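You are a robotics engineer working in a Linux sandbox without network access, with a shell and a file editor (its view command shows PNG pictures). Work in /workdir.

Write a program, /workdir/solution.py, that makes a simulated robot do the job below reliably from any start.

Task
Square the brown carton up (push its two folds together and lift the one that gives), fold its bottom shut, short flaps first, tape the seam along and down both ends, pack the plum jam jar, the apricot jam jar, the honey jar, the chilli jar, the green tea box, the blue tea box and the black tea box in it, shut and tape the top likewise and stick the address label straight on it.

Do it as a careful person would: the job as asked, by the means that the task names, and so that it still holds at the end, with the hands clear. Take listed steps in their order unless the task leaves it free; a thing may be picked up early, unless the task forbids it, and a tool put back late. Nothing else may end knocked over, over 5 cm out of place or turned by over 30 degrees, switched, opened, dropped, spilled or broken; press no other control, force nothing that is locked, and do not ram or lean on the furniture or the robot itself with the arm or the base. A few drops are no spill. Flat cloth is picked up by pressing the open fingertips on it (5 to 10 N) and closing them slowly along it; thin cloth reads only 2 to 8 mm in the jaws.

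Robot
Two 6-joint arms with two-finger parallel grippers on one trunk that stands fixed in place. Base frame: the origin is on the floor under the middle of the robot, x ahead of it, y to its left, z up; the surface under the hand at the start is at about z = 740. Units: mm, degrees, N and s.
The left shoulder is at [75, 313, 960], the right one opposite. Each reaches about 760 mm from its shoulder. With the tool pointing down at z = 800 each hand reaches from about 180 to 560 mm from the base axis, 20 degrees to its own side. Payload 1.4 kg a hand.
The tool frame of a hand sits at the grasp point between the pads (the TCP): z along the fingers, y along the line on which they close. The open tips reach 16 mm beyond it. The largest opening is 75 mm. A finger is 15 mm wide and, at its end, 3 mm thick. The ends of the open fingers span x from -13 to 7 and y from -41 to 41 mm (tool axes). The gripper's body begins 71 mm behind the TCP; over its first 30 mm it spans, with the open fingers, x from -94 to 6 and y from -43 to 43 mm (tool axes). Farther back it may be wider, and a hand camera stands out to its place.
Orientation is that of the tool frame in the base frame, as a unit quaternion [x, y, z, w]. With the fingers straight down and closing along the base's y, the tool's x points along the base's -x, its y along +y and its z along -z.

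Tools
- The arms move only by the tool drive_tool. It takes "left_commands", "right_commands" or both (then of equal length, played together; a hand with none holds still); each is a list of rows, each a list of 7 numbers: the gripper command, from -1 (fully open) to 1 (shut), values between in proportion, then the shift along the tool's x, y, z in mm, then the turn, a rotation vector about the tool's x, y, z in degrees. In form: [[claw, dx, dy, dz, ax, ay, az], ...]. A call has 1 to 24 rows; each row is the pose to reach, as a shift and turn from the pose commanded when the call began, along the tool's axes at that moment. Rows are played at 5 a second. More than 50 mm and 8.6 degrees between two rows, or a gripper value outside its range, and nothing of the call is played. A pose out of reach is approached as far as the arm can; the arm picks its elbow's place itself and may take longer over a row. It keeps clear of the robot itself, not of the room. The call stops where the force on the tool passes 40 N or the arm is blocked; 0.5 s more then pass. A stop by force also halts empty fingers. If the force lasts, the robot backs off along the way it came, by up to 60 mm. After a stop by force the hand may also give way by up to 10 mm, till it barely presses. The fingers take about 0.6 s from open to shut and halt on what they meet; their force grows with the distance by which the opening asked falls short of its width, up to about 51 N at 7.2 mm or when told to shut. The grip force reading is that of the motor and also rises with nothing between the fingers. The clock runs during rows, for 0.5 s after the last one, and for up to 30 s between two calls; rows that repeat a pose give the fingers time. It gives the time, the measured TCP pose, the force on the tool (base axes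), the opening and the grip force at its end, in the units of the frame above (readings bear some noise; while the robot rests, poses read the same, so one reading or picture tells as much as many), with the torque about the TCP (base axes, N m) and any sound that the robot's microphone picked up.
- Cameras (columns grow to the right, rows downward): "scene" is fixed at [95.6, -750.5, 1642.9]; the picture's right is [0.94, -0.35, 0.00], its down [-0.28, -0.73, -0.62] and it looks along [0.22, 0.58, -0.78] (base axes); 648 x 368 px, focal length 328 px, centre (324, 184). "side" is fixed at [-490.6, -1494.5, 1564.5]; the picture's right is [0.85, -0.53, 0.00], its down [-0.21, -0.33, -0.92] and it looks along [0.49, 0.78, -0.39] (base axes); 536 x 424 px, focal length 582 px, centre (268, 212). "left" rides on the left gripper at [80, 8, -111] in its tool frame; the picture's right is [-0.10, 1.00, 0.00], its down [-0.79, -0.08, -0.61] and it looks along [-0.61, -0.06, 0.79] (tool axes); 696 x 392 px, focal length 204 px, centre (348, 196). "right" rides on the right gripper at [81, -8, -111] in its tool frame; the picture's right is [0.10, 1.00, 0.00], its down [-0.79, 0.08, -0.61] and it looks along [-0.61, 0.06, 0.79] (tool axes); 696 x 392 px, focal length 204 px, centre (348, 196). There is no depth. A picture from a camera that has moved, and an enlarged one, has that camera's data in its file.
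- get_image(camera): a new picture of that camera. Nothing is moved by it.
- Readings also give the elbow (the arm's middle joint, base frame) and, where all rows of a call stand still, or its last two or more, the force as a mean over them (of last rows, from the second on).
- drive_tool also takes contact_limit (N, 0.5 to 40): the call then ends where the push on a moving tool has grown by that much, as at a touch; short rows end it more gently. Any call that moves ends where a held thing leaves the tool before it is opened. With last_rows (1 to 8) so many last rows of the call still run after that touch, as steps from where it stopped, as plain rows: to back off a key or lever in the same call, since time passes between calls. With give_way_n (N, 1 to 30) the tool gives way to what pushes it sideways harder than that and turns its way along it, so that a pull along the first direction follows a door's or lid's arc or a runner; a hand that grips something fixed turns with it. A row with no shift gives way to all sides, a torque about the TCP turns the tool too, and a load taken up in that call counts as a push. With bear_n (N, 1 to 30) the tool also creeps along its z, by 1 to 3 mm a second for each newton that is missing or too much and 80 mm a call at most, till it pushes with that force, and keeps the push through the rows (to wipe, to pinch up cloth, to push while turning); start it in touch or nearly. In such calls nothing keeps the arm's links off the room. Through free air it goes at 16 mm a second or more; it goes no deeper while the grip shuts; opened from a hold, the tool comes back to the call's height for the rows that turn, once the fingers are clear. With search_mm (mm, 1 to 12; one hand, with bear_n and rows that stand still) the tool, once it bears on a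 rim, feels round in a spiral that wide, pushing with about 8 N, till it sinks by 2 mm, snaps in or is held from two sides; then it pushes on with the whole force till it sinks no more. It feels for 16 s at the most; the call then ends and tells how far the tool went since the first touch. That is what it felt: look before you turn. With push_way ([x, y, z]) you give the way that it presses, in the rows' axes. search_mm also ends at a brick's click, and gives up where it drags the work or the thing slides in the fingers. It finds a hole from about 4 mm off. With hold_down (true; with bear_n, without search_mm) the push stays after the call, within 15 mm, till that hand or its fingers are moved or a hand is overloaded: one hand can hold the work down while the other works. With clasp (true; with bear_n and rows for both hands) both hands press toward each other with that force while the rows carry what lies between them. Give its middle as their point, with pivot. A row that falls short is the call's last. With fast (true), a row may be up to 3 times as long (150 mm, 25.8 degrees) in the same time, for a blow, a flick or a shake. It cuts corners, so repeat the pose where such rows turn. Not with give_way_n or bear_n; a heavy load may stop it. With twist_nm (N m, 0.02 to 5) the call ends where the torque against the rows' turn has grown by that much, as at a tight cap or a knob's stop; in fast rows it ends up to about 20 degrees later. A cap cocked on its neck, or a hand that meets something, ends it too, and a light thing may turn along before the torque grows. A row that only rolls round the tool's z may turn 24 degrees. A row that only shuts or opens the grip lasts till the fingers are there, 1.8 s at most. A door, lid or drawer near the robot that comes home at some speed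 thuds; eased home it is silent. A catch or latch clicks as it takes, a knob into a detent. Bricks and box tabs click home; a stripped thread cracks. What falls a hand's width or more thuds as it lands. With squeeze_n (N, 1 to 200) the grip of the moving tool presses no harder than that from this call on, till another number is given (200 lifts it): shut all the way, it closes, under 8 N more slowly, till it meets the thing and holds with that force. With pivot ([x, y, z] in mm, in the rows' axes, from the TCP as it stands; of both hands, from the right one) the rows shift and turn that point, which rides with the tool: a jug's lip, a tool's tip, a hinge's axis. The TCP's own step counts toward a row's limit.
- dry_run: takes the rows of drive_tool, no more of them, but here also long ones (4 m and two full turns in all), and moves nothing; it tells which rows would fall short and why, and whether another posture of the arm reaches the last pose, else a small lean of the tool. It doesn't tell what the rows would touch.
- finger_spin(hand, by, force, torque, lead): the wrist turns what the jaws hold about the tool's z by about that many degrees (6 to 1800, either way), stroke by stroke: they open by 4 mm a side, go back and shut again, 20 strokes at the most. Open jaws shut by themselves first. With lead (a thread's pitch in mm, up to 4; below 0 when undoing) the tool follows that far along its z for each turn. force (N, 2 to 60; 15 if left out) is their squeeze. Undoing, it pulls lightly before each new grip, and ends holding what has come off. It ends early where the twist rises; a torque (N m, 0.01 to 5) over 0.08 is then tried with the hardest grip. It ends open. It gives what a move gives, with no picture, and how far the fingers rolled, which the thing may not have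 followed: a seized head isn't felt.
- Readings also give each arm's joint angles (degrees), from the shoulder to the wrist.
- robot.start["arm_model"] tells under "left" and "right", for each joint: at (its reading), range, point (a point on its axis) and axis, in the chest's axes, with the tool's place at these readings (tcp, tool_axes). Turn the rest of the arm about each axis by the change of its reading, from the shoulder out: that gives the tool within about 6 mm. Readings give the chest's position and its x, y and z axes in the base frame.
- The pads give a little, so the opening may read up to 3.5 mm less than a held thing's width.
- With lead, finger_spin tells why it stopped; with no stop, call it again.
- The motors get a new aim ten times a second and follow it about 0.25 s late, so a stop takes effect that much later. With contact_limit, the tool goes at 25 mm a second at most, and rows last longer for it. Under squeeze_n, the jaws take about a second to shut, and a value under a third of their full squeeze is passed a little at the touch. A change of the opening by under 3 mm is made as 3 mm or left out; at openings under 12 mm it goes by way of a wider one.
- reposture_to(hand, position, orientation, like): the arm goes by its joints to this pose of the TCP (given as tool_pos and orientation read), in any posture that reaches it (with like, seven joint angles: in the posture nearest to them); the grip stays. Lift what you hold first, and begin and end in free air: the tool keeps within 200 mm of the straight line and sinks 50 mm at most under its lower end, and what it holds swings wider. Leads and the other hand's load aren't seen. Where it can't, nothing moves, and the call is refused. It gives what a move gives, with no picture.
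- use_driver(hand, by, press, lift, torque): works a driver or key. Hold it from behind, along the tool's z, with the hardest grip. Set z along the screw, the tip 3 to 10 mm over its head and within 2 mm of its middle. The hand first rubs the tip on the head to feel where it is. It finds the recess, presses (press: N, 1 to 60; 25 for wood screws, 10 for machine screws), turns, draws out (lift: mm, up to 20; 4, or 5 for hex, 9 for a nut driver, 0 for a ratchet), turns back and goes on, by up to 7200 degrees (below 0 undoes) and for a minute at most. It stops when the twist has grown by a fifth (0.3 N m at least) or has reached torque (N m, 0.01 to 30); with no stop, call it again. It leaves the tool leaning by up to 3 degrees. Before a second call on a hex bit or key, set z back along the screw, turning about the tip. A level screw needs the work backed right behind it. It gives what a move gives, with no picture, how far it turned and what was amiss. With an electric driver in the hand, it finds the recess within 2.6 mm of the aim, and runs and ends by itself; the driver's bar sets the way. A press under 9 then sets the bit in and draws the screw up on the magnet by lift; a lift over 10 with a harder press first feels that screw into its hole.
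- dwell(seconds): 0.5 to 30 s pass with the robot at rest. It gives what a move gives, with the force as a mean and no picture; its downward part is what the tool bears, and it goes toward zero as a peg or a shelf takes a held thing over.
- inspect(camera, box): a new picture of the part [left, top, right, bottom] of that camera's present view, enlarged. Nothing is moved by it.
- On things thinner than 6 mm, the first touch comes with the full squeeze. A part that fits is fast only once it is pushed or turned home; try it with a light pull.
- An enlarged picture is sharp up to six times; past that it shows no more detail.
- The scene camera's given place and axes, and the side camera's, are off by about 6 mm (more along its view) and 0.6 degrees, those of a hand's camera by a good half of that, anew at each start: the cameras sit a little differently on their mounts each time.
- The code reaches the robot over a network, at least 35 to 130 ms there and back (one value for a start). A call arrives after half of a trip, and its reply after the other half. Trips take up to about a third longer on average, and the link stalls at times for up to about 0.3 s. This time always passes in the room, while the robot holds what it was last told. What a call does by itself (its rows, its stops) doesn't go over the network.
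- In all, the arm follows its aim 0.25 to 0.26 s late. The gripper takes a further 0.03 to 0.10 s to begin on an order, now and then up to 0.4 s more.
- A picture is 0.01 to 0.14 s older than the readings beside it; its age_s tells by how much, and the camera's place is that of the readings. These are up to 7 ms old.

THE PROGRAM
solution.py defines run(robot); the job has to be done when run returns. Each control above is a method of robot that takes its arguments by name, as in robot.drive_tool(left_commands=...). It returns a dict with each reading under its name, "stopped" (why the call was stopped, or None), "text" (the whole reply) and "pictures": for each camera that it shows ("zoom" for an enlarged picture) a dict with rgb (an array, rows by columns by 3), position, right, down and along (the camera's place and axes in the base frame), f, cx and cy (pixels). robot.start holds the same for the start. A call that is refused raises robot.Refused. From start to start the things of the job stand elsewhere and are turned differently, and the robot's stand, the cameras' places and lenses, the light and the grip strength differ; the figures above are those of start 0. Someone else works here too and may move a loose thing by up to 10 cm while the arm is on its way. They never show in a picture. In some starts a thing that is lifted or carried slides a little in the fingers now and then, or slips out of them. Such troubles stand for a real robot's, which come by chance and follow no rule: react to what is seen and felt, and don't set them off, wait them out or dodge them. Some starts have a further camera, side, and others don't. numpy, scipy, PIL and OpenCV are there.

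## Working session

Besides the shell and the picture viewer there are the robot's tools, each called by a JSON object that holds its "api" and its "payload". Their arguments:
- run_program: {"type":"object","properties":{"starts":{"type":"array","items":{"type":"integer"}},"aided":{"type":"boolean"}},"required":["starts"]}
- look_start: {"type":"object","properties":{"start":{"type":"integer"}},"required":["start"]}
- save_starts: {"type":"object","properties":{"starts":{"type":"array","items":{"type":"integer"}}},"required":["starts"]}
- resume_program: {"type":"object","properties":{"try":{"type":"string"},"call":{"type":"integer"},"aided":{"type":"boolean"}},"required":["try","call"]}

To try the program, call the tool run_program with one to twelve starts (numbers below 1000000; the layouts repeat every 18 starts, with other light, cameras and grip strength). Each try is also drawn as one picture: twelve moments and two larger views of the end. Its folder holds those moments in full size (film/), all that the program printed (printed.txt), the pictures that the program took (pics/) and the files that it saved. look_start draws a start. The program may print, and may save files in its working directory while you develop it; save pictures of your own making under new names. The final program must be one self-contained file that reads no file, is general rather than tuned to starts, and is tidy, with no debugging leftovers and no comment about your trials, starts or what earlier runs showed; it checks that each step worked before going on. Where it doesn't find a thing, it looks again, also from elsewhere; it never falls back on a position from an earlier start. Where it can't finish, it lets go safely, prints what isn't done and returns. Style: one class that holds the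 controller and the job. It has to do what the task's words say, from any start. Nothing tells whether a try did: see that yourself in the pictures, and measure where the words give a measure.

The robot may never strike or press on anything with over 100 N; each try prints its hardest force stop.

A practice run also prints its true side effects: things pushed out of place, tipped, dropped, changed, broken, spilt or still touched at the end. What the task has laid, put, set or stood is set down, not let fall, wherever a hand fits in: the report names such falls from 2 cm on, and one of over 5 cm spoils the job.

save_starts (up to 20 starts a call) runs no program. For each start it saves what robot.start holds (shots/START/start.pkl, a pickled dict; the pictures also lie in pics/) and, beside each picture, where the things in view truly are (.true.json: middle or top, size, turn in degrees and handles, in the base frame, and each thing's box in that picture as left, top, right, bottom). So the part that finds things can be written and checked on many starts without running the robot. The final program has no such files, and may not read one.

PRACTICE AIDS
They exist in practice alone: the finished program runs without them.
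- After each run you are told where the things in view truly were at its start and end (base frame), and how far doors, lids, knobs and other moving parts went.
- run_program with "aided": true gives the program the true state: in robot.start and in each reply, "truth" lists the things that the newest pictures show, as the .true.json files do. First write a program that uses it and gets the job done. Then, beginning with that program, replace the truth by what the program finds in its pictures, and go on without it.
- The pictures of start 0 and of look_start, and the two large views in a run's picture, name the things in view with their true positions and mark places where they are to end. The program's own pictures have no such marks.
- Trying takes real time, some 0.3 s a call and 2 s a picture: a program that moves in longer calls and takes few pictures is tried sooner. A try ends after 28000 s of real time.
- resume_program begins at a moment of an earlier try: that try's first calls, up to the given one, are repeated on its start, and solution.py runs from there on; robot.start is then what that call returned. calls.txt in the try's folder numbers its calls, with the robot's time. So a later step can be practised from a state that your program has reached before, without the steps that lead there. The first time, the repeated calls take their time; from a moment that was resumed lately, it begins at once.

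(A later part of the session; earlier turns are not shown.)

```bash
cd /workdir; cat src/f_goods.py src/dev.py tools/sim.py tools/m.py src/mk.sh tools/sub.py tools/p.sh
```

```text
    # ------------------------------------------------------------ where the work is done

    def spot(self, name):
        """Where the carton stands for each part of the job, within both hands' reach and on the table."""
        near = self.table.near
        if name == "packing":
            ahead = max(390, near + 115) - 60
            aside = np.sqrt(430 ** 2 - ahead ** 2)
            return vec(60 + ahead, 300 - aside, heading(vec(aside, ahead)))
        return {"folding": vec(max(415, near + 120), -55, 10), "taping": vec(max(425, near + 120), -65, 54),
                "turning": vec(max(435, near + 130), -50, 0), "closing": vec(max(428, near + 115), -60, 54)}[name]

    def reserved(self):
        """The room that the carton still needs on the table."""
        blocks = [block_at(self.spot("packing"), (0, 0, 50), (105, 140, 50))]
        if self.carton.stance is not UPRIGHT:
            blocks.append(block_at(self.spot("turning"), (10, -15, 50), (195, 165, 50)))
        if self.carton.stance is None:
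            blocks.append(block_at(self.carton.x, (10, -37, 50), (175, 135, 50)))
        return blocks

    def low_passes(self, arm):
        """Poses close over the table that an arm still has to go through with the carton."""
        flat, poses = self.carton.x, []
        if self.carton.stance is None:
            if arm is self.left:
                poses += [brace(214, 0), brace(145, 12, 0, 35), brace(80, 8, 0, 60, -15)]
            else:
                poses += [lifter(-215, 3), lifting(30, 0), lifting(60, 0), overbending(90), lifter(-245, 190)]
            poses = [placed(pose, flat) for pose in poses]
            start = shifted(flat, -30, -37) if flat[0] > 410 else self.spot("folding") + (10, 0, -10)
            poses += [placed(clasping(arm.side, half, 32), start, 90) for half in (122, 150)]
        if self.carton.stance is not UPRIGHT:
            poses += [placed(clasping(arm.side, half, 25), self.spot("turning") - (20, 0, 0), 120) for half in (87, 115)]
        return poses

    def swept(self, arm):
        """The balls of an arm in all its low passes."""
        q = [self.solve(arm, pose) for pose in self.low_passes(arm)]
        return np.hstack(self.outline(arm, vec(*q), SHUT)).reshape(-1, 4) if q else vec((0, 0, 0, 0))

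    def leeway(self, blocks, arm):
        """How far each block is from the carton's reserved room and an arm's low passes."""
        zones, balls = self.reserved(), self.swept(arm)
        return vec(*[min(gap(balls, block).min() - 4,
                         *[gap(np.c_[corners(block), np.zeros(8)], zone).min() for zone in zones]) for block in blocks])

    # ------------------------------------------------------------ taking and putting

    def take(self, arm, thing, pose, width, squeeze, balls, **load):
        """Shut the fingers on a thing at a pose and lift it off the table. balls is its outline."""
        self.drive(arm, pose, step=15, settle=1)
        if abs(self.jaws(arm, SHUT, squeeze) + 1.5 - width) > 5:
            raise RuntimeError(f"the {arm.name} hand has missed {thing.name}")
        arm.held, arm.source, arm.girth = thing, pose, self.width(arm)
        self.carry(arm, np.c_[(balls[:, :3] - pose.p) @ pose.R, balls[:, 3]], **load)
        self.drive(arm, self.reachable(arm, moved(pose, 40 * Z, grip=SHUT)), step=15)
        self.check_hold(arm)

    def check_hold(self, arm):
        if self.width(arm) < arm.girth - 6:
            raise RuntimeError(f"{arm.held.name} has left the {arm.name} hand")

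    def put(self, arm, pose, opening):
        """Set down what a hand holds close above a pose, let go and draw back."""
        pose = pose._replace(grip=SHUT)
        self.drive(arm, self.reachable(arm, moved(pose, 20 * Z)), step=20, settle=1)
        self.check_hold(arm)
        self.drive(arm, moved(pose, -3 * Z), step=7, hold=1)
        self.carry(arm)
        self.drive(arm, pose, hold=1)
        arm.held = None
        self.jaws(arm, min(arm.girth + opening, OPEN))
        self.drive(arm, self.reachable(arm, moved(pose, 45 * Z, grip=None)), step=15, hold=1)

    def grips(self, good, tilts, depth, packing=False):
        """The ways to take a good, the roomiest first: room, its axes as it would stand, the hand in them."""
        if not standing(good):
            yaws, tilts, axes = (0,) if good.look == "gold" else (0, 180), (50, 58), frame(X, Z)
        else:
            yaws, axes = range(0, 360, 10 if good.look == "gold" else 180 if packing else 90), np.eye(3)
        ways = [(rot(Z, yaw) @ axes, on_good(good.size.max() / 2, tilt, depth)) for yaw, tilt in product(yaws, tilts)]
        poses = [self.hand_on(good, *way) for way in ways]
        blocks = self.surroundings() + self.things(good)
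        room = np.minimum(self.room(self.left, poses, blocks, 70), self.room(self.left, [
            self.reachable(self.left, moved(pose, 45 * Z)) for pose in poses], blocks, 70))
        return sorted(((each, *way) for each, way in zip(room, ways)), key=lambda way: -way[0])

    @staticmethod
    def hand_on(good, axes, hand):
        return placed(Pose(axes @ hand.p, axes @ hand.R), good.x, good.floor + good.size[2] / 2)

    def take_good(self, good, axes, hand):
        arm, was = self.left, good.x
        hover = self.reachable(arm, moved(self.hand_on(good, axes, hand), 50 * Z, grip=70))
        self.move(arm, hover, hold=2)
        self.check_good(good, [self.photo(arm)])
        if length(good.x[:2] - was[:2]) > 22:
            raise RuntimeError("a good is not where it was")
        self.stay(arm, hover)
        pose, block = self.hand_on(good, axes, hand), good_block(good)
        self.drive(arm, self.reachable(arm, moved(pose, 30 * Z)), step=20, settle=1)
        width = 46 if good.look == "gold" else abs(axes[:, 1]) @ good.size
        self.take(arm, good, pose, width, 20, np.c_[corners(block, -14), np.full(8, 16)])

    def check_good(self, good, views):
        """Measure a good anew; if it isn't there, strike it off the list."""
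        turn = .01 if good.size is JAR[0] else 10
        try:
            self.locate(good, good.look, good_shape(good), (8, 8, turn), views, 20, 0, 5, [self.left], 2)
        except RuntimeError:
            self.forget(good)
            raise

    def forget(self, good):
        self.goods = [other for other in self.goods if other is not good]

    def set_aside(self, good):
        """Stand a good on a free spot, within easy reach if there is one."""
        spots = GRID[::4, ::4].reshape(-1, 3)
        reach = length((spots - shoulder(-1))[:, :2])
        keep = self.on_table(spots, 42) & (reach > 230) & (reach < 600) & (spots[:, 1] > 100)
        spots, reach = spots[keep], reach[keep]
        blocks, balls = self.things(good), np.c_[spots + 35 * Z, np.full(len(spots), 32)]
        free = np.min([gap(balls, block) for block in blocks], 0)
        clear = self.leeway([Block(spot + 35 * Z, np.eye(3), vec(30, 30, 35)) for spot in spots], self.left)
        merit = np.minimum(free, 42) - .15 * np.maximum(reach - 480, 0) - 99 * ((clear < 14) | (free < 15))
        merit -= .01 * length(spots[:, :2] - good.x[:2])
        order = [k for k in np.argsort(-merit)[:40] if merit[k] > -50]
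        options, tilts, final = [], set(), on_good(good.size.max() / 2, -8, 14)
        for room, axes, hand in self.grips(good, range(0, 70, 10), 25):
            if room > 3 and order and round(hand.R[2, 2], 2) not in tilts:
                tilts.add(round(hand.R[2, 2], 2))
                places = [(k, vec(*spots[k, :2], yaw)) for k in order for yaw in range(0, 360, 20)]
                crosswise = 90 * (good.look != "gold" and abs(axes[:, 1]) @ good.size > 46)
                putting, *packing = (
                    self.room(self.left, [placed(pose, x + (0, 0, turn), good.size.max() / 2) for _, x in places],
                              self.surroundings() + blocks, 68)
                    for pose, turn in ((hand, 0), (final, crosswise), (final, crosswise + 180)))
                options += [(2 * min(room, there, 18) + np.clip(later, -30, 20) + merit[k], axes, hand, x, crosswise)
                            for there, later, (k, x) in zip(putting, np.maximum(*packing), places) if there > 3]
        if not options:
            raise RuntimeError("there is no way to move a good")
        _, axes, hand, x, crosswise = max(options, key=lambda option: option[0])
        self.take_good(good, axes, hand)
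        pose = placed(hand, x, good.size.max() / 2)
        self.move(self.left, self.reachable(self.left, moved(pose, 45 * Z)), step=30)
        self.put(self.left, pose, 22)
        good.x, good.size = x + (0, 0, crosswise), (JAR if good.look == "gold" else TEA)[0]
        self.check_good(good, [self.photo(self.left)])

    def all_goods(self):
        if len(self.goods) < sum(GOODS.values()):
            self.find_goods([])
        return [good for good in self.goods if not good.packed]

    def make_room(self):
        """Move the goods that are in the way of the work on the carton."""
        for _ in range(10):
            goods = self.all_goods()
            leeway = self.leeway([good_block(good) for good in goods], self.left)
            if leeway.min(initial=99) > 6:
                return self.rest(self.left)
            self.set_aside(max((good for good, each in zip(goods, leeway) if each <= 6),
                               key=lambda good: self.grips(good, range(0, 70, 20), 25)[0][0]))
        raise RuntimeError("there is no room for the carton")

    def pack_next(self, post):
        """Pack one good, jars first, or bring one within reach that can't be packed from where it is."""
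        arm, goods = self.left, self.all_goods()
        ready = [(*self.grips(good, (-8,), 14, True)[0], good) for good in goods if standing(good)]
        jars = [good for good in goods if good.look == "gold"]
        ready = [way for way in ready if way[0] > 8 and (way[-1].look == "gold" or not jars)]
        if not ready:
            return self.set_aside(max(jars or goods, key=lambda good: self.grips(good, range(0, 70, 20), 25)[0][0]))
        _, axes, hand, good = max(ready, key=lambda way: way[0])
        done = sum(other.packed and (other.look == "gold") == bool(jars) for other in self.goods)
        x, y, yaw = SLOTS["jar" if jars else "tea"][done]
        floor = 7 if abs(y) > 20 else 3.5
        self.take_good(good, axes, hand)
        self.stay(self.right, post)
        self.find_carton(self.right, views=[self.photo(self.right)])
        self.stay(self.right, post)
        slot = shifted(self.carton.x, x, y, yaw)
        pose = placed(hand, slot, floor + good.size[2] / 2)
        over = shifted(self.carton.x, .85 * x, np.clip(y, 0, 75))
        shaft = [self.reachable(arm, Pose(vec(*where[:2], TABLE + z), pose.R))
                 for where, z in ((over, 285), (over, 210), (slot, 150))]
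        self.move(arm, shaft[0], step=35)
        self.drive(arm, shaft[1:], step=20)
        self.put(arm, pose, 12)
        good.x, good.floor, good.packed = slot, floor, True
        self.drive(arm, shaft[:0:-1])

    def pack(self):
        self.rest(self.left)
        post = self.viewpoints(self.right, vec(*self.carton.x[:2], TABLE + 90), 420, rises=(30, 50), turns=(-130, -70))[0]
        self.stay(self.right, post)
        for _ in range(20):
            if sum(good.packed for good in self.goods) == sum(GOODS.values()):
                return self.rest(self.left, self.right)
            self.attempt(self.pack_next, [self.left], post)
        raise RuntimeError("the goods don't come within reach")


# ================= development harness (not part of the final program)
import pickle, traceback
np.set_printoptions(precision=1, suppress=True, linewidth=200)
import io
CONST = [LYING, BOTTOM_UP, ON_END, UPRIGHT, *JAR, *TEA, MOVING_GRIP, TAPING_GRIP]
class Pk(pickle.Pickler):
    def persistent_id(s, o):
        for k, c in enumerate(CONST):
            if o is c: return k
        if isinstance(o, Pose): return ('Pose', tuple(o))
        if isinstance(o, Block): return ('Block', tuple(o))
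class Un(pickle.Unpickler):
    def persistent_load(s, i): return CONST[i] if isinstance(i, int) else globals()[i[0]](*i[1])
def dumps(o): b = io.BytesIO(); Pk(b).dump(o); return b.getvalue()
class Dev(Packer):
    def __init__(s, robot, state=None):
        s.n = 0; s.truth = {}; s.shots = []; s.trace = []
        if state:
            d = Un(io.BytesIO(bytes.fromhex(state))).load(); s.__dict__.update(d); s.robot = robot; s.reply = robot.start; s.shots = []; s.trace = []
        else: super().__init__(robot)
        s.note(robot.start)
    def note(s, r):
        for t in r.get('truth') or []: s.truth[t['name']] = t
    def call(s, control, **kw):
        s.n += 1; r = super().call(control, **kw); s.note(r)
        if control in ('drive_tool', 'dwell', 'reposture_to'):
            fr = [f for f in traceback.extract_stack() if f.name not in ('go', 'work', 'drive', 'send', 'call', 'approach', 'roll', '<lambda>')]
            s.trace.append(dict(n=s.n, t=r['time'], where=f'{fr[-2].name}/{fr[-1].name}:{fr[-1].lineno}', moved=[a.name for a in s.arms if a.name + '_commands' in kw],
                                arms={a.name: dict(p=s.pose(a).p, R=s.pose(a).R, aim=tuple(a.aim), q=s.joints(a), F=r[a.name + '_wrist_force'], w=s.width(a), command=tuple(a.command)) for a in s.arms},
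                                truth={t['name']: {a: t[a] for a in ('centre', 'yaw', 'tilt', 'now', 'handles') if a in t} for t in r.get('truth') or []}, site=s.site, heard=[l for l in r['text'].split('\n') if l.startswith('heard')]))
            for l in r['text'].split('\n'):
                if l.strip() and not l.startswith(('left_', 'right_', 'chest', 'time', 'left joints', 'right joints', 'stops so far')) and l.replace('heard:', '').replace('rip', '').strip(', '): print('  ##', s.n, l[:200])
        return r
    def photo(s, arm):
        v = super().photo(arm)
        s.shots.append(dict(n=s.n, hand=arm.name, q=v.q, f=v.f, middle=v.middle, robot=[(a.name, q, w) for a, q, w in v.robot], errors=[a.errors.copy() for a in s.arms], tag=getattr(s, 'tag', ''),
                            truth={k: {a: t[a] for a in ('centre', 'top', 'yaw', 'tilt', 'now', 'handles') if a in t} for k, t in s.truth.items()}, fresh=[t['name'] for t in s.reply.get('truth') or []],
                            carton=s.carton and (s.carton.x, s.carton.stance and tuple(s.carton.stance)), table=s.table and dict(vars(s.table))))
        return v
    def mark(s, name):
        d = {k: v for k, v in vars(s).items() if k not in ('robot', 'reply', 'shots', 'trace')}
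        open(f'state_{name}.txt', 'w').write(f'{s.n} ' + dumps(d).hex())
    def save(s):
        pickle.dump(dict(trace=s.trace, shots=s.shots, camera=[tuple(a.camera[:2]) for a in s.arms], truth=s.truth), open('shots.pkl', 'wb'))
    def show(s, tag='', arms=None):
        for a in arms or s.arms:
            p, R = s.pose(a)[:2]
            print(f"[{s.n}] {tag} t={s.reply['time']:.0f} {a.name[0]} p={p} e={p - a.aim.p} r={rotvec(R @ a.aim.R.T)} F={vec(*s.reply[a.name + '_wrist_force'])} w={s.width(a)} q={s.joints(a).round().astype(int)}")
    def report(s, name):
        print(f"== {name}: n={s.n} t={s.reply['time']:.0f} shots={len(s.shots)}", flush=True)
    def true_carton(s):
        T = s.truth; c = lambda k: vec(*T[('brown carton ' + k).strip()]['centre'])
        try:
            m = (c('') + c('back wall')) / 2; u = c('left wall') - c('right wall')
            now = {k[13:].replace(' flap', '').replace('bottom', 'b').replace('top', 't').replace(' ', '')[:1] + k.split()[-2][0]: round(t['now']) for k, t in T.items() if k.endswith('flap')}
            return f"true {m.round()} yaw {wrap(heading(u) - 90, 180):.0f} wall {T['brown carton left wall']['now']:.0f} " + ' '.join(f'{k}{v}' for k, v in sorted(now.items(), key=lambda kv: kv[0][::-1]))
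        except KeyError: return ''
    def locate(s, thing, *a, **k):
        was = thing.x; r = super().locate(thing, *a, **k); T = s.truth; t = ''
        if thing is s.gun and 'red tape gun' in T: t = f"true {T['red tape gun']['handles'][0]} {T['red tape gun']['yaw']}"
        if thing is s.label and 'address label' in T: t = f"true {T['address label']['centre']} {T['address label']['yaw'] + 90}"
        if thing is s.carton: t = s.true_carton()
        if hasattr(thing, 'look'): t = s.true_good(r.x)
        print(f"  [{s.n}|{len(s.shots)}] {getattr(thing, 'look', thing.name[4:])} {r.x.round().astype(int)} d={(r.x - was)[:3].round().astype(int)} s={r.support:.2f} {t}")
        return r
    def true_good(s, x):
        G = [(length(vec(*t['centre'][:2]) - x[:2]), k, t) for k, t in s.truth.items() if k.endswith((' jar', 'tea box'))]
        if not G: return ''
        _, k, t = min(G, key=lambda g: g[0]); return f"{k.split()[0]} e={(x[:2] - t['centre'][:2]).round()} z={t['centre'][2]:.0f}" + (f" yaw e={wrap(x[2] - t['yaw'], 180):.0f}" if 'tea' in k else '') + (f" tilt {t['tilt']}" if t['tilt'] else '')
    def recover(s, arms):
        s.show('trouble'); s.mark(f't{s.n}'); super().recover(arms)
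    def survey(s):
        super().survey(); print('  table', vars(s.table), 'carton', s.carton.x, '|', '; '.join(s.true_good(g.x) for g in s.goods))
        for a in s.arms: print('  ', a.errors)
def run(robot):
    d = Dev(robot, globals().get('STATE'))
    try: main(d)
    except Exception: print(traceback.format_exc()[-1500:]); d.show('FAIL'); d.mark('fail')
    d.save(); print(' ' * 2500)
"""offline dry run with ideal perception: python3 tools/sim.py LAYOUT..."""
import sys,os,pickle,glob,time,traceback; sys.path.insert(0,'/workdir'); sys.path.insert(0,'/workdir/tools')
from fake import *
import solution
TABLES={0:(220,-150),1:(165,55),2:(265,0),3:(265,-45),4:(215,-45),5:(265,0)}
def truth(i):
    for f in sorted(glob.glob('/workdir/runs/*_start*/shots.pkl')):
        if int(f.split('start')[1].split('/')[0])%18==i:
            D=pickle.load(open(f,'rb'))
            if len(D['shots'])>20:
                T={}
                for s in D['shots'][:34]:
                    for k,t in s['truth'].items(): T.setdefault(k,t)
                if 'red tape gun' in T: return T,D['shots'][-1].get('table')
    return None,None
class Sim(Dev):
    def __init__(s,i):
        s.i=i; s.log=[]; super().__init__(Fake(i)); s.worst={}
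    @staticmethod
    def order(arm,q,force): return Pose(*forward(arm.side,q)[:2])
    def pose(s,arm): return s.true_pose(arm,s.joints(arm))
    def settle(s,*a): s.robot.t+=.7
    def resume(s,arm): pass
    def mark(s,n): pass
    def photo(s,arm): s.robot.t+=.2; return None
    def jaws(s,arm,width,squeeze=200):
        super().jaws(arm,width,squeeze)
        if width==0:
            w=getattr(s,'expect',3); s.expect=3; s.robot.r[arm.name+'_gripper_width']=w; return w
        return width
    def take(s,arm,thing,pose,width,*a,**k): s.expect=width-1.5; s.was=thing.name; super().take(arm,thing,pose,width,*a,**k)
    def check_hold(s,arm): pass
    def survey(s):
        T,tab=truth(s.i); s.rest(s.right,s.left); t=T['brown carton inside']; v=level(t['yaw']+90.); u=np.cross(Z,v); C=vec(*t['top'])+44.6*v-85*u
        s.carton=SimpleNamespace(name='carton',x=vec(C[0],C[1],t['yaw']+90),stance=None)
        s.table=SimpleNamespace(**tab) if tab else SimpleNamespace(near=TABLES[s.i][0],middle=TABLES[s.i][1])
        if os.environ.get('NEAR'): s.table.near=int(os.environ['NEAR'])
        g=T['red tape gun']; s.gun=SimpleNamespace(name='gun',x=vec(*g['handles'][0][:2],g['yaw'])); s.gun.home=s.gun.x
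        l=T['address label']; s.label=SimpleNamespace(name='label',x=vec(*l['centre'][:2],l['yaw']+90))
        for k,t in T.items():
            if k.endswith((' jar','tea box')): s.goods.append(SimpleNamespace(name=k,look='gold' if k.endswith('jar') else k.split()[0],size=JAR[0] if k.endswith('jar') else TEA[0],floor=0.,packed=False,x=vec(*t['centre'][:2],t['yaw'])))
        s.surveyed=True; s.robot.t+=110
    def locate(s,*a,**k): pass
    def check_good(s,*a): pass
    def go(s,left=None,right=None,**k):
        fr=[f for f in traceback.extract_stack() if f.filename.endswith('solution.py') and f.name not in('go','work','drive','move','approach','attempt','roll','rest','photos','views_of','<lambda>')]
        where=f'{fr[-1].name}:{fr[-1].lineno}' if fr else '?'
        old={a.name:a.aim for a in s.arms}; super().go(left,right,**k)
        if not s.surveyed: return
        ways={a.name:([w] if isinstance(w,Pose) else list(w)) for a,w in zip(s.arms,(left,right)) if w is not None}
        n=len(next(iter(ways.values()))); Q={}; C={}
        for a in s.arms:
            W=[old[a.name]]+ways.get(a.name,[a.aim]*n); W=[w._replace(grip=a.aim.grip) if w.grip is None else w for w in W]
            P=[between(x,y,t) for x,y in zip(W,W[1:]) for t in((.5,1) if n>4 else(.25,.5,.75,1))]
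            q=vec(*[s.solve(a,p) for p in P]); Q[a.name]=np.hstack(s.outline(a,q,a.aim.grip))
            C[a.name]=np.hstack(s.outline(a,vec(*[inverse(a.side,*Packer.order(a,qq,p.force)[:2]) for qq,p in zip(q,P)]),a.aim.grip))
            if a.name not in ways: continue
            got=s.true_pose(a,q); miss=length(got.p-vec(*[p.p for p in P])).max(); rm=max(length(rotvec(r@p.R.T)) for r,p in zip(got.R,P))
            if miss>2 or rm>4: kk=np.argmin(slack(q)); s.flag(where,a,f'miss {miss:.0f}mm {rm:.0f}deg q={q[kk].round().astype(int)}',miss+rm)
            balls=Q[a.name]; front=np.hstack(s.outline(a,q,a.aim.grip)[:-3])
            c=min(gap(front,PLATFORM).min()-18,gap(front,MAST).min()-30)
            if c<0: s.flag(where,a,f'body {c:.0f}',-c)
            cm=[Packer.order(a,qq,p.force) for qq,p in zip(q,P)]; cam=vec(*[np.r_[c.p+c.R@hand_balls(a.side,0)[-1][-1,:3],0] for c in cm]); c=gap(cam,PLATFORM).min()
            if c<62: s.flag(where,a,f'cam {c:.0f}',-c)
            items=[(f'env{j}',b) for j,b in enumerate(s.surroundings())]+[(g.name,good_block(g)) for g in s.goods if g is not a.held and not g.packed]+[('gun',b) for b in gun_blocks(s.gun.x) if a.held is not s.gun]+[('feeder',block_at(s.label.x,(12,0,38),(75,60,38)))]
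            for name,b in items:
                c=gap(balls,b).min()
                if c<2 and not (name=='feeder' and fr[-1].name=='take_label') and not (fr[-1].name=='put' and name==getattr(s,'was',None)): s.flag(where,a,f'{name} {c:.0f}',-c,name)
        c=s.apart(Q['left'],Q['right']).min()
        if c<8: s.flag(where,s.left,f'arms {c:.0f}',-c)
        c=min(s.apart(C['left'],C['right'][:,-17:]).min(),s.apart(C['right'],C['left'][:,-17:]).min())
        if c<52: s.flag(where,s.left,f'links {c:.0f}',-c)
    def flag(s,where,a,text,val,kind=None):
        key=(where,a.name[0],kind or text.split()[0])
        if val>s.worst.get(key,(-99,))[0]: s.worst[key]=(val,text)
    def move_gun(s,x): print('   gun',s.gun.x,'->',x); super().move_gun(x)
    def set_aside(s,g): x=g.x; super().set_aside(g); print('   aside',g.name,x,'->',g.x)
def simulate(i,last=99,first=0):
    d=Sim(i)
    for k,(name,step) in enumerate(d.steps()):
        if k>last: break
        t=time.process_time(); d.worst={}
        try: step()
        except Exception: print(i,name,traceback.format_exc()[-700:]); return d
        if k==0: print('layout',i,vars(d.table),'C',d.carton.x,'G',d.gun.x,'L',d.label.x)
        txt='; '.join(f'{w} {h} {v[1]}' for (w,h,_),v in d.worst.items())
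        if txt or os.environ.get('V'): print(f' {k} {name} t={d.robot.t:.0f} cpu={time.process_time()-t:.0f}: {txt}')
    print(' total',round(d.robot.t),'calls',d.n)
    return d
if __name__=='__main__':
    for i in sys.argv[1:]: simulate(int(i),int(os.environ.get('LAST',99)))
def main(d):
    first=getattr(d,'k',0); steps=list(d.steps()) if first else None
    for k,(name,step) in enumerate(d.steps()):
        if k<first: continue
        if k>globals().get('LAST',99): break
        d.tag=name; step(); d.k=k+1; d.mark(f's{k+1}'); d.report(name)
#!/bin/bash
# mk.sh final | mk.sh MAINFILE [run state]
cd /workdir; cat src/[a-k]_*.py > solution.py
if [ "$1" = final ]; then cat src/z_run.py >> solution.py; exit; fi
cat src/dev.py >> solution.py
if [ -n "$2" ]; then f=$(ls runs/$2*/state_$3.txt); echo "STATE='$(cut -d' ' -f2 $f)'" >> solution.py; echo "resume $(dirname $f) call $(cut -d' ' -f1 $f)"; fi
cat $1 >> solution.py
def sub(p,*pairs):
    p='/workdir/src/'+p.removesuffix('.py')+'.py' if '/' not in p else p; s=open(p).read()
    for a,b in zip(pairs[::2],pairs[1::2]):
        assert s.count(a)==1,(p,a,s.count(a)); s=s.replace(a,b)
    open(p,'w').write(s)
def between(p,a,b,new):
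    p='/workdir/src/'+p.removesuffix('.py')+'.py' if '/' not in p else p; s=open(p).read(); assert s.count(a)==1,(a,s.count(a)); i=s.index(a); j=s.index(b,i) if b else len(s)
    open(p,'w').write(s[:i]+new+s[j:])
#!/bin/bash
# p.sh RUN [lines] : printed output of all starts of a run
for R in /workdir/runs/$1*; do echo "--- $(basename $R)"; grep -v '^ *$' $R/printed.txt | grep -v '^ *[~^]*$' | grep -v -e 'stops so far' -e '^  File' -e '^    ' | grep -E "${G:-.}" | cut -c1-${W:-230} | tail -${2:-40}; done
```

```bash
cd /workdir; ls /tmp/*.py; ls runs | tail -30; cat tools/ov.py tools/tr.py tools/tp.py
```

```text
/tmp/a.py
/tmp/b.py
/tmp/blk.py
/tmp/c.py
/tmp/c2.py
/tmp/c3.py
/tmp/c4.py
/tmp/e.py
/tmp/g.py
/tmp/k.py
/tmp/m.py
/tmp/ob.py
/tmp/s.py
/tmp/s10.py
/tmp/s2.py
/tmp/s3.py
/tmp/s4.py
/tmp/s5.py
/tmp/s6.py
/tmp/s7.py
/tmp/s8.py
/tmp/s9.py
/tmp/sq.py
/tmp/t.py
/tmp/t1.py
/tmp/t2.py
/tmp/t3.py
/tmp/x.py
063_start18
063_start19
063_start20
063_start21
063_start22
063_start23
064_start38
064_start51
065_start38
065_start51
066_start38
066_start39
066_start51
067_start42
067_start43
067_start44
067_start45
068_start43
068_start46
069_start44
070_start44
071_start43
071_start47
071_start48
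071_start49
071_start50
071_start51
071_start52
071_start53
072_start51
from data import *
def draw(v,parts,color=(0,255,0),img=None,hid=True):
    img=np.ascontiguousarray(v.rgb.copy()) if img is None else img
    if hid: img[v.hidden>0]=(img[v.hidden>0]*.6+vec(0,0,100)).astype(np.uint8)
    for part in parts:
        if ((part-v.p)@v.R[:,2]).min()>5: cv2.polylines(img,[cv2.convexHull((project(v,part)*16).astype(np.int32))],True,color,1,cv2.LINE_AA,4)
    return img
def state(run,name):
    return Un(io.BytesIO(bytes.fromhex(open(f'/workdir/runs/{run}/state_{name}.txt').read().split()[1]))).load()
"""tr.py RUN n0 n1 [thing words]"""
import sys,pickle,glob,numpy as np
from scipy.spatial.transform import Rotation
np.set_printoptions(precision=0,suppress=True,linewidth=200)
D=pickle.load(open(glob.glob(f'/workdir/runs/{sys.argv[1]}*/shots.pkl')[0],'rb')); I=lambda v:str(np.round(v).astype(int).tolist()).replace(' ','')
for e in D['trace']:
    if int(sys.argv[2])<=e['n']<=int(sys.argv[3]):
        o=f"{e['n']} {e['where'].split('/')[-1]}"
        for h in e['moved']:
            a=e['arms'][h]; o+=f" {h[0]}{I(a['p'])} e{I(a['p']-a['aim'][0])} r{np.linalg.norm(Rotation.from_matrix(a['R']@a['aim'][1].T).as_rotvec(degrees=True)):.0f} F{I(a['F'])} w{a['w']:.0f}"
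        for w in sys.argv[4:]:
            if w=='q': o+=''.join(' q'+I(e['arms'][h]['q']) for h in e['moved'])
            for k,t in e['truth'].items():
                if w!='q' and (k.endswith(w) or k.startswith(w)) : o+=f" |{w[:9]} "+(f"{t['now']:.0f}" if 'flap' in k else I(t['centre'])+(f" {t['yaw']:.0f}/{t['tilt']}" if 'yaw' in t else f" {t['now']:.0f}"))
        print(o)
"""tp.py RUN [which] : tape stroke trace, roller in the true carton frame"""
import sys,pickle,glob; sys.path.insert(0,'/workdir')
from solution import *
I=lambda v:str(np.round(v).astype(int).tolist()).replace(' ','')
f=glob.glob(f'/workdir/runs/{sys.argv[1]}*/shots.pkl')[0]; D=pickle.load(open(f,'rb')); T={}; P=(ROLLER-TAPING_GRIP.p)@TAPING_GRIP.R
for e in D['trace']:
    T.update(e['truth']); w=e['where']
    if '/tape:' in w and e['site'] is not None and e['site'][1]==float(sys.argv[2] if len(sys.argv)>2 else 187) and 'right' in e['moved']:
        x,h=e['site']; R=rot(Z,x[2]); L=lambda p:(vec(*p)-(x[0],x[1],TABLE+h))@R; a=e['arms']['right']
        o=f"{e['n']} aim{I(L(a['aim'][0]+a['aim'][1]@P)[1:])} roll{I(L(a['p']+a['R']@P))} F{I(vec(*a['F'])@R)} w{a['w']:.1f}"
        g=e['truth'].get('red tape gun')
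        if g and 'handles' in g: o+=f" hdl{I((vec(*g['handles'][0])-a['p'])@a['R'])} c{I((vec(*g['centre'])-a['p'])@a['R'])}"
        end='bottom' if h>150 else 'top'
        c=e['truth'].get('brown carton'); o+=f" | fw{I(L(c['centre'])[:2])} y{wrap(c['yaw']+90-x[2],180):.0f} t{c['tilt']}" if c else ''
        o+=' '+' '.join(f"{T[f'brown carton {k} {end} flap']['now']:.0f}" for k in('front','back')); print(o)
```

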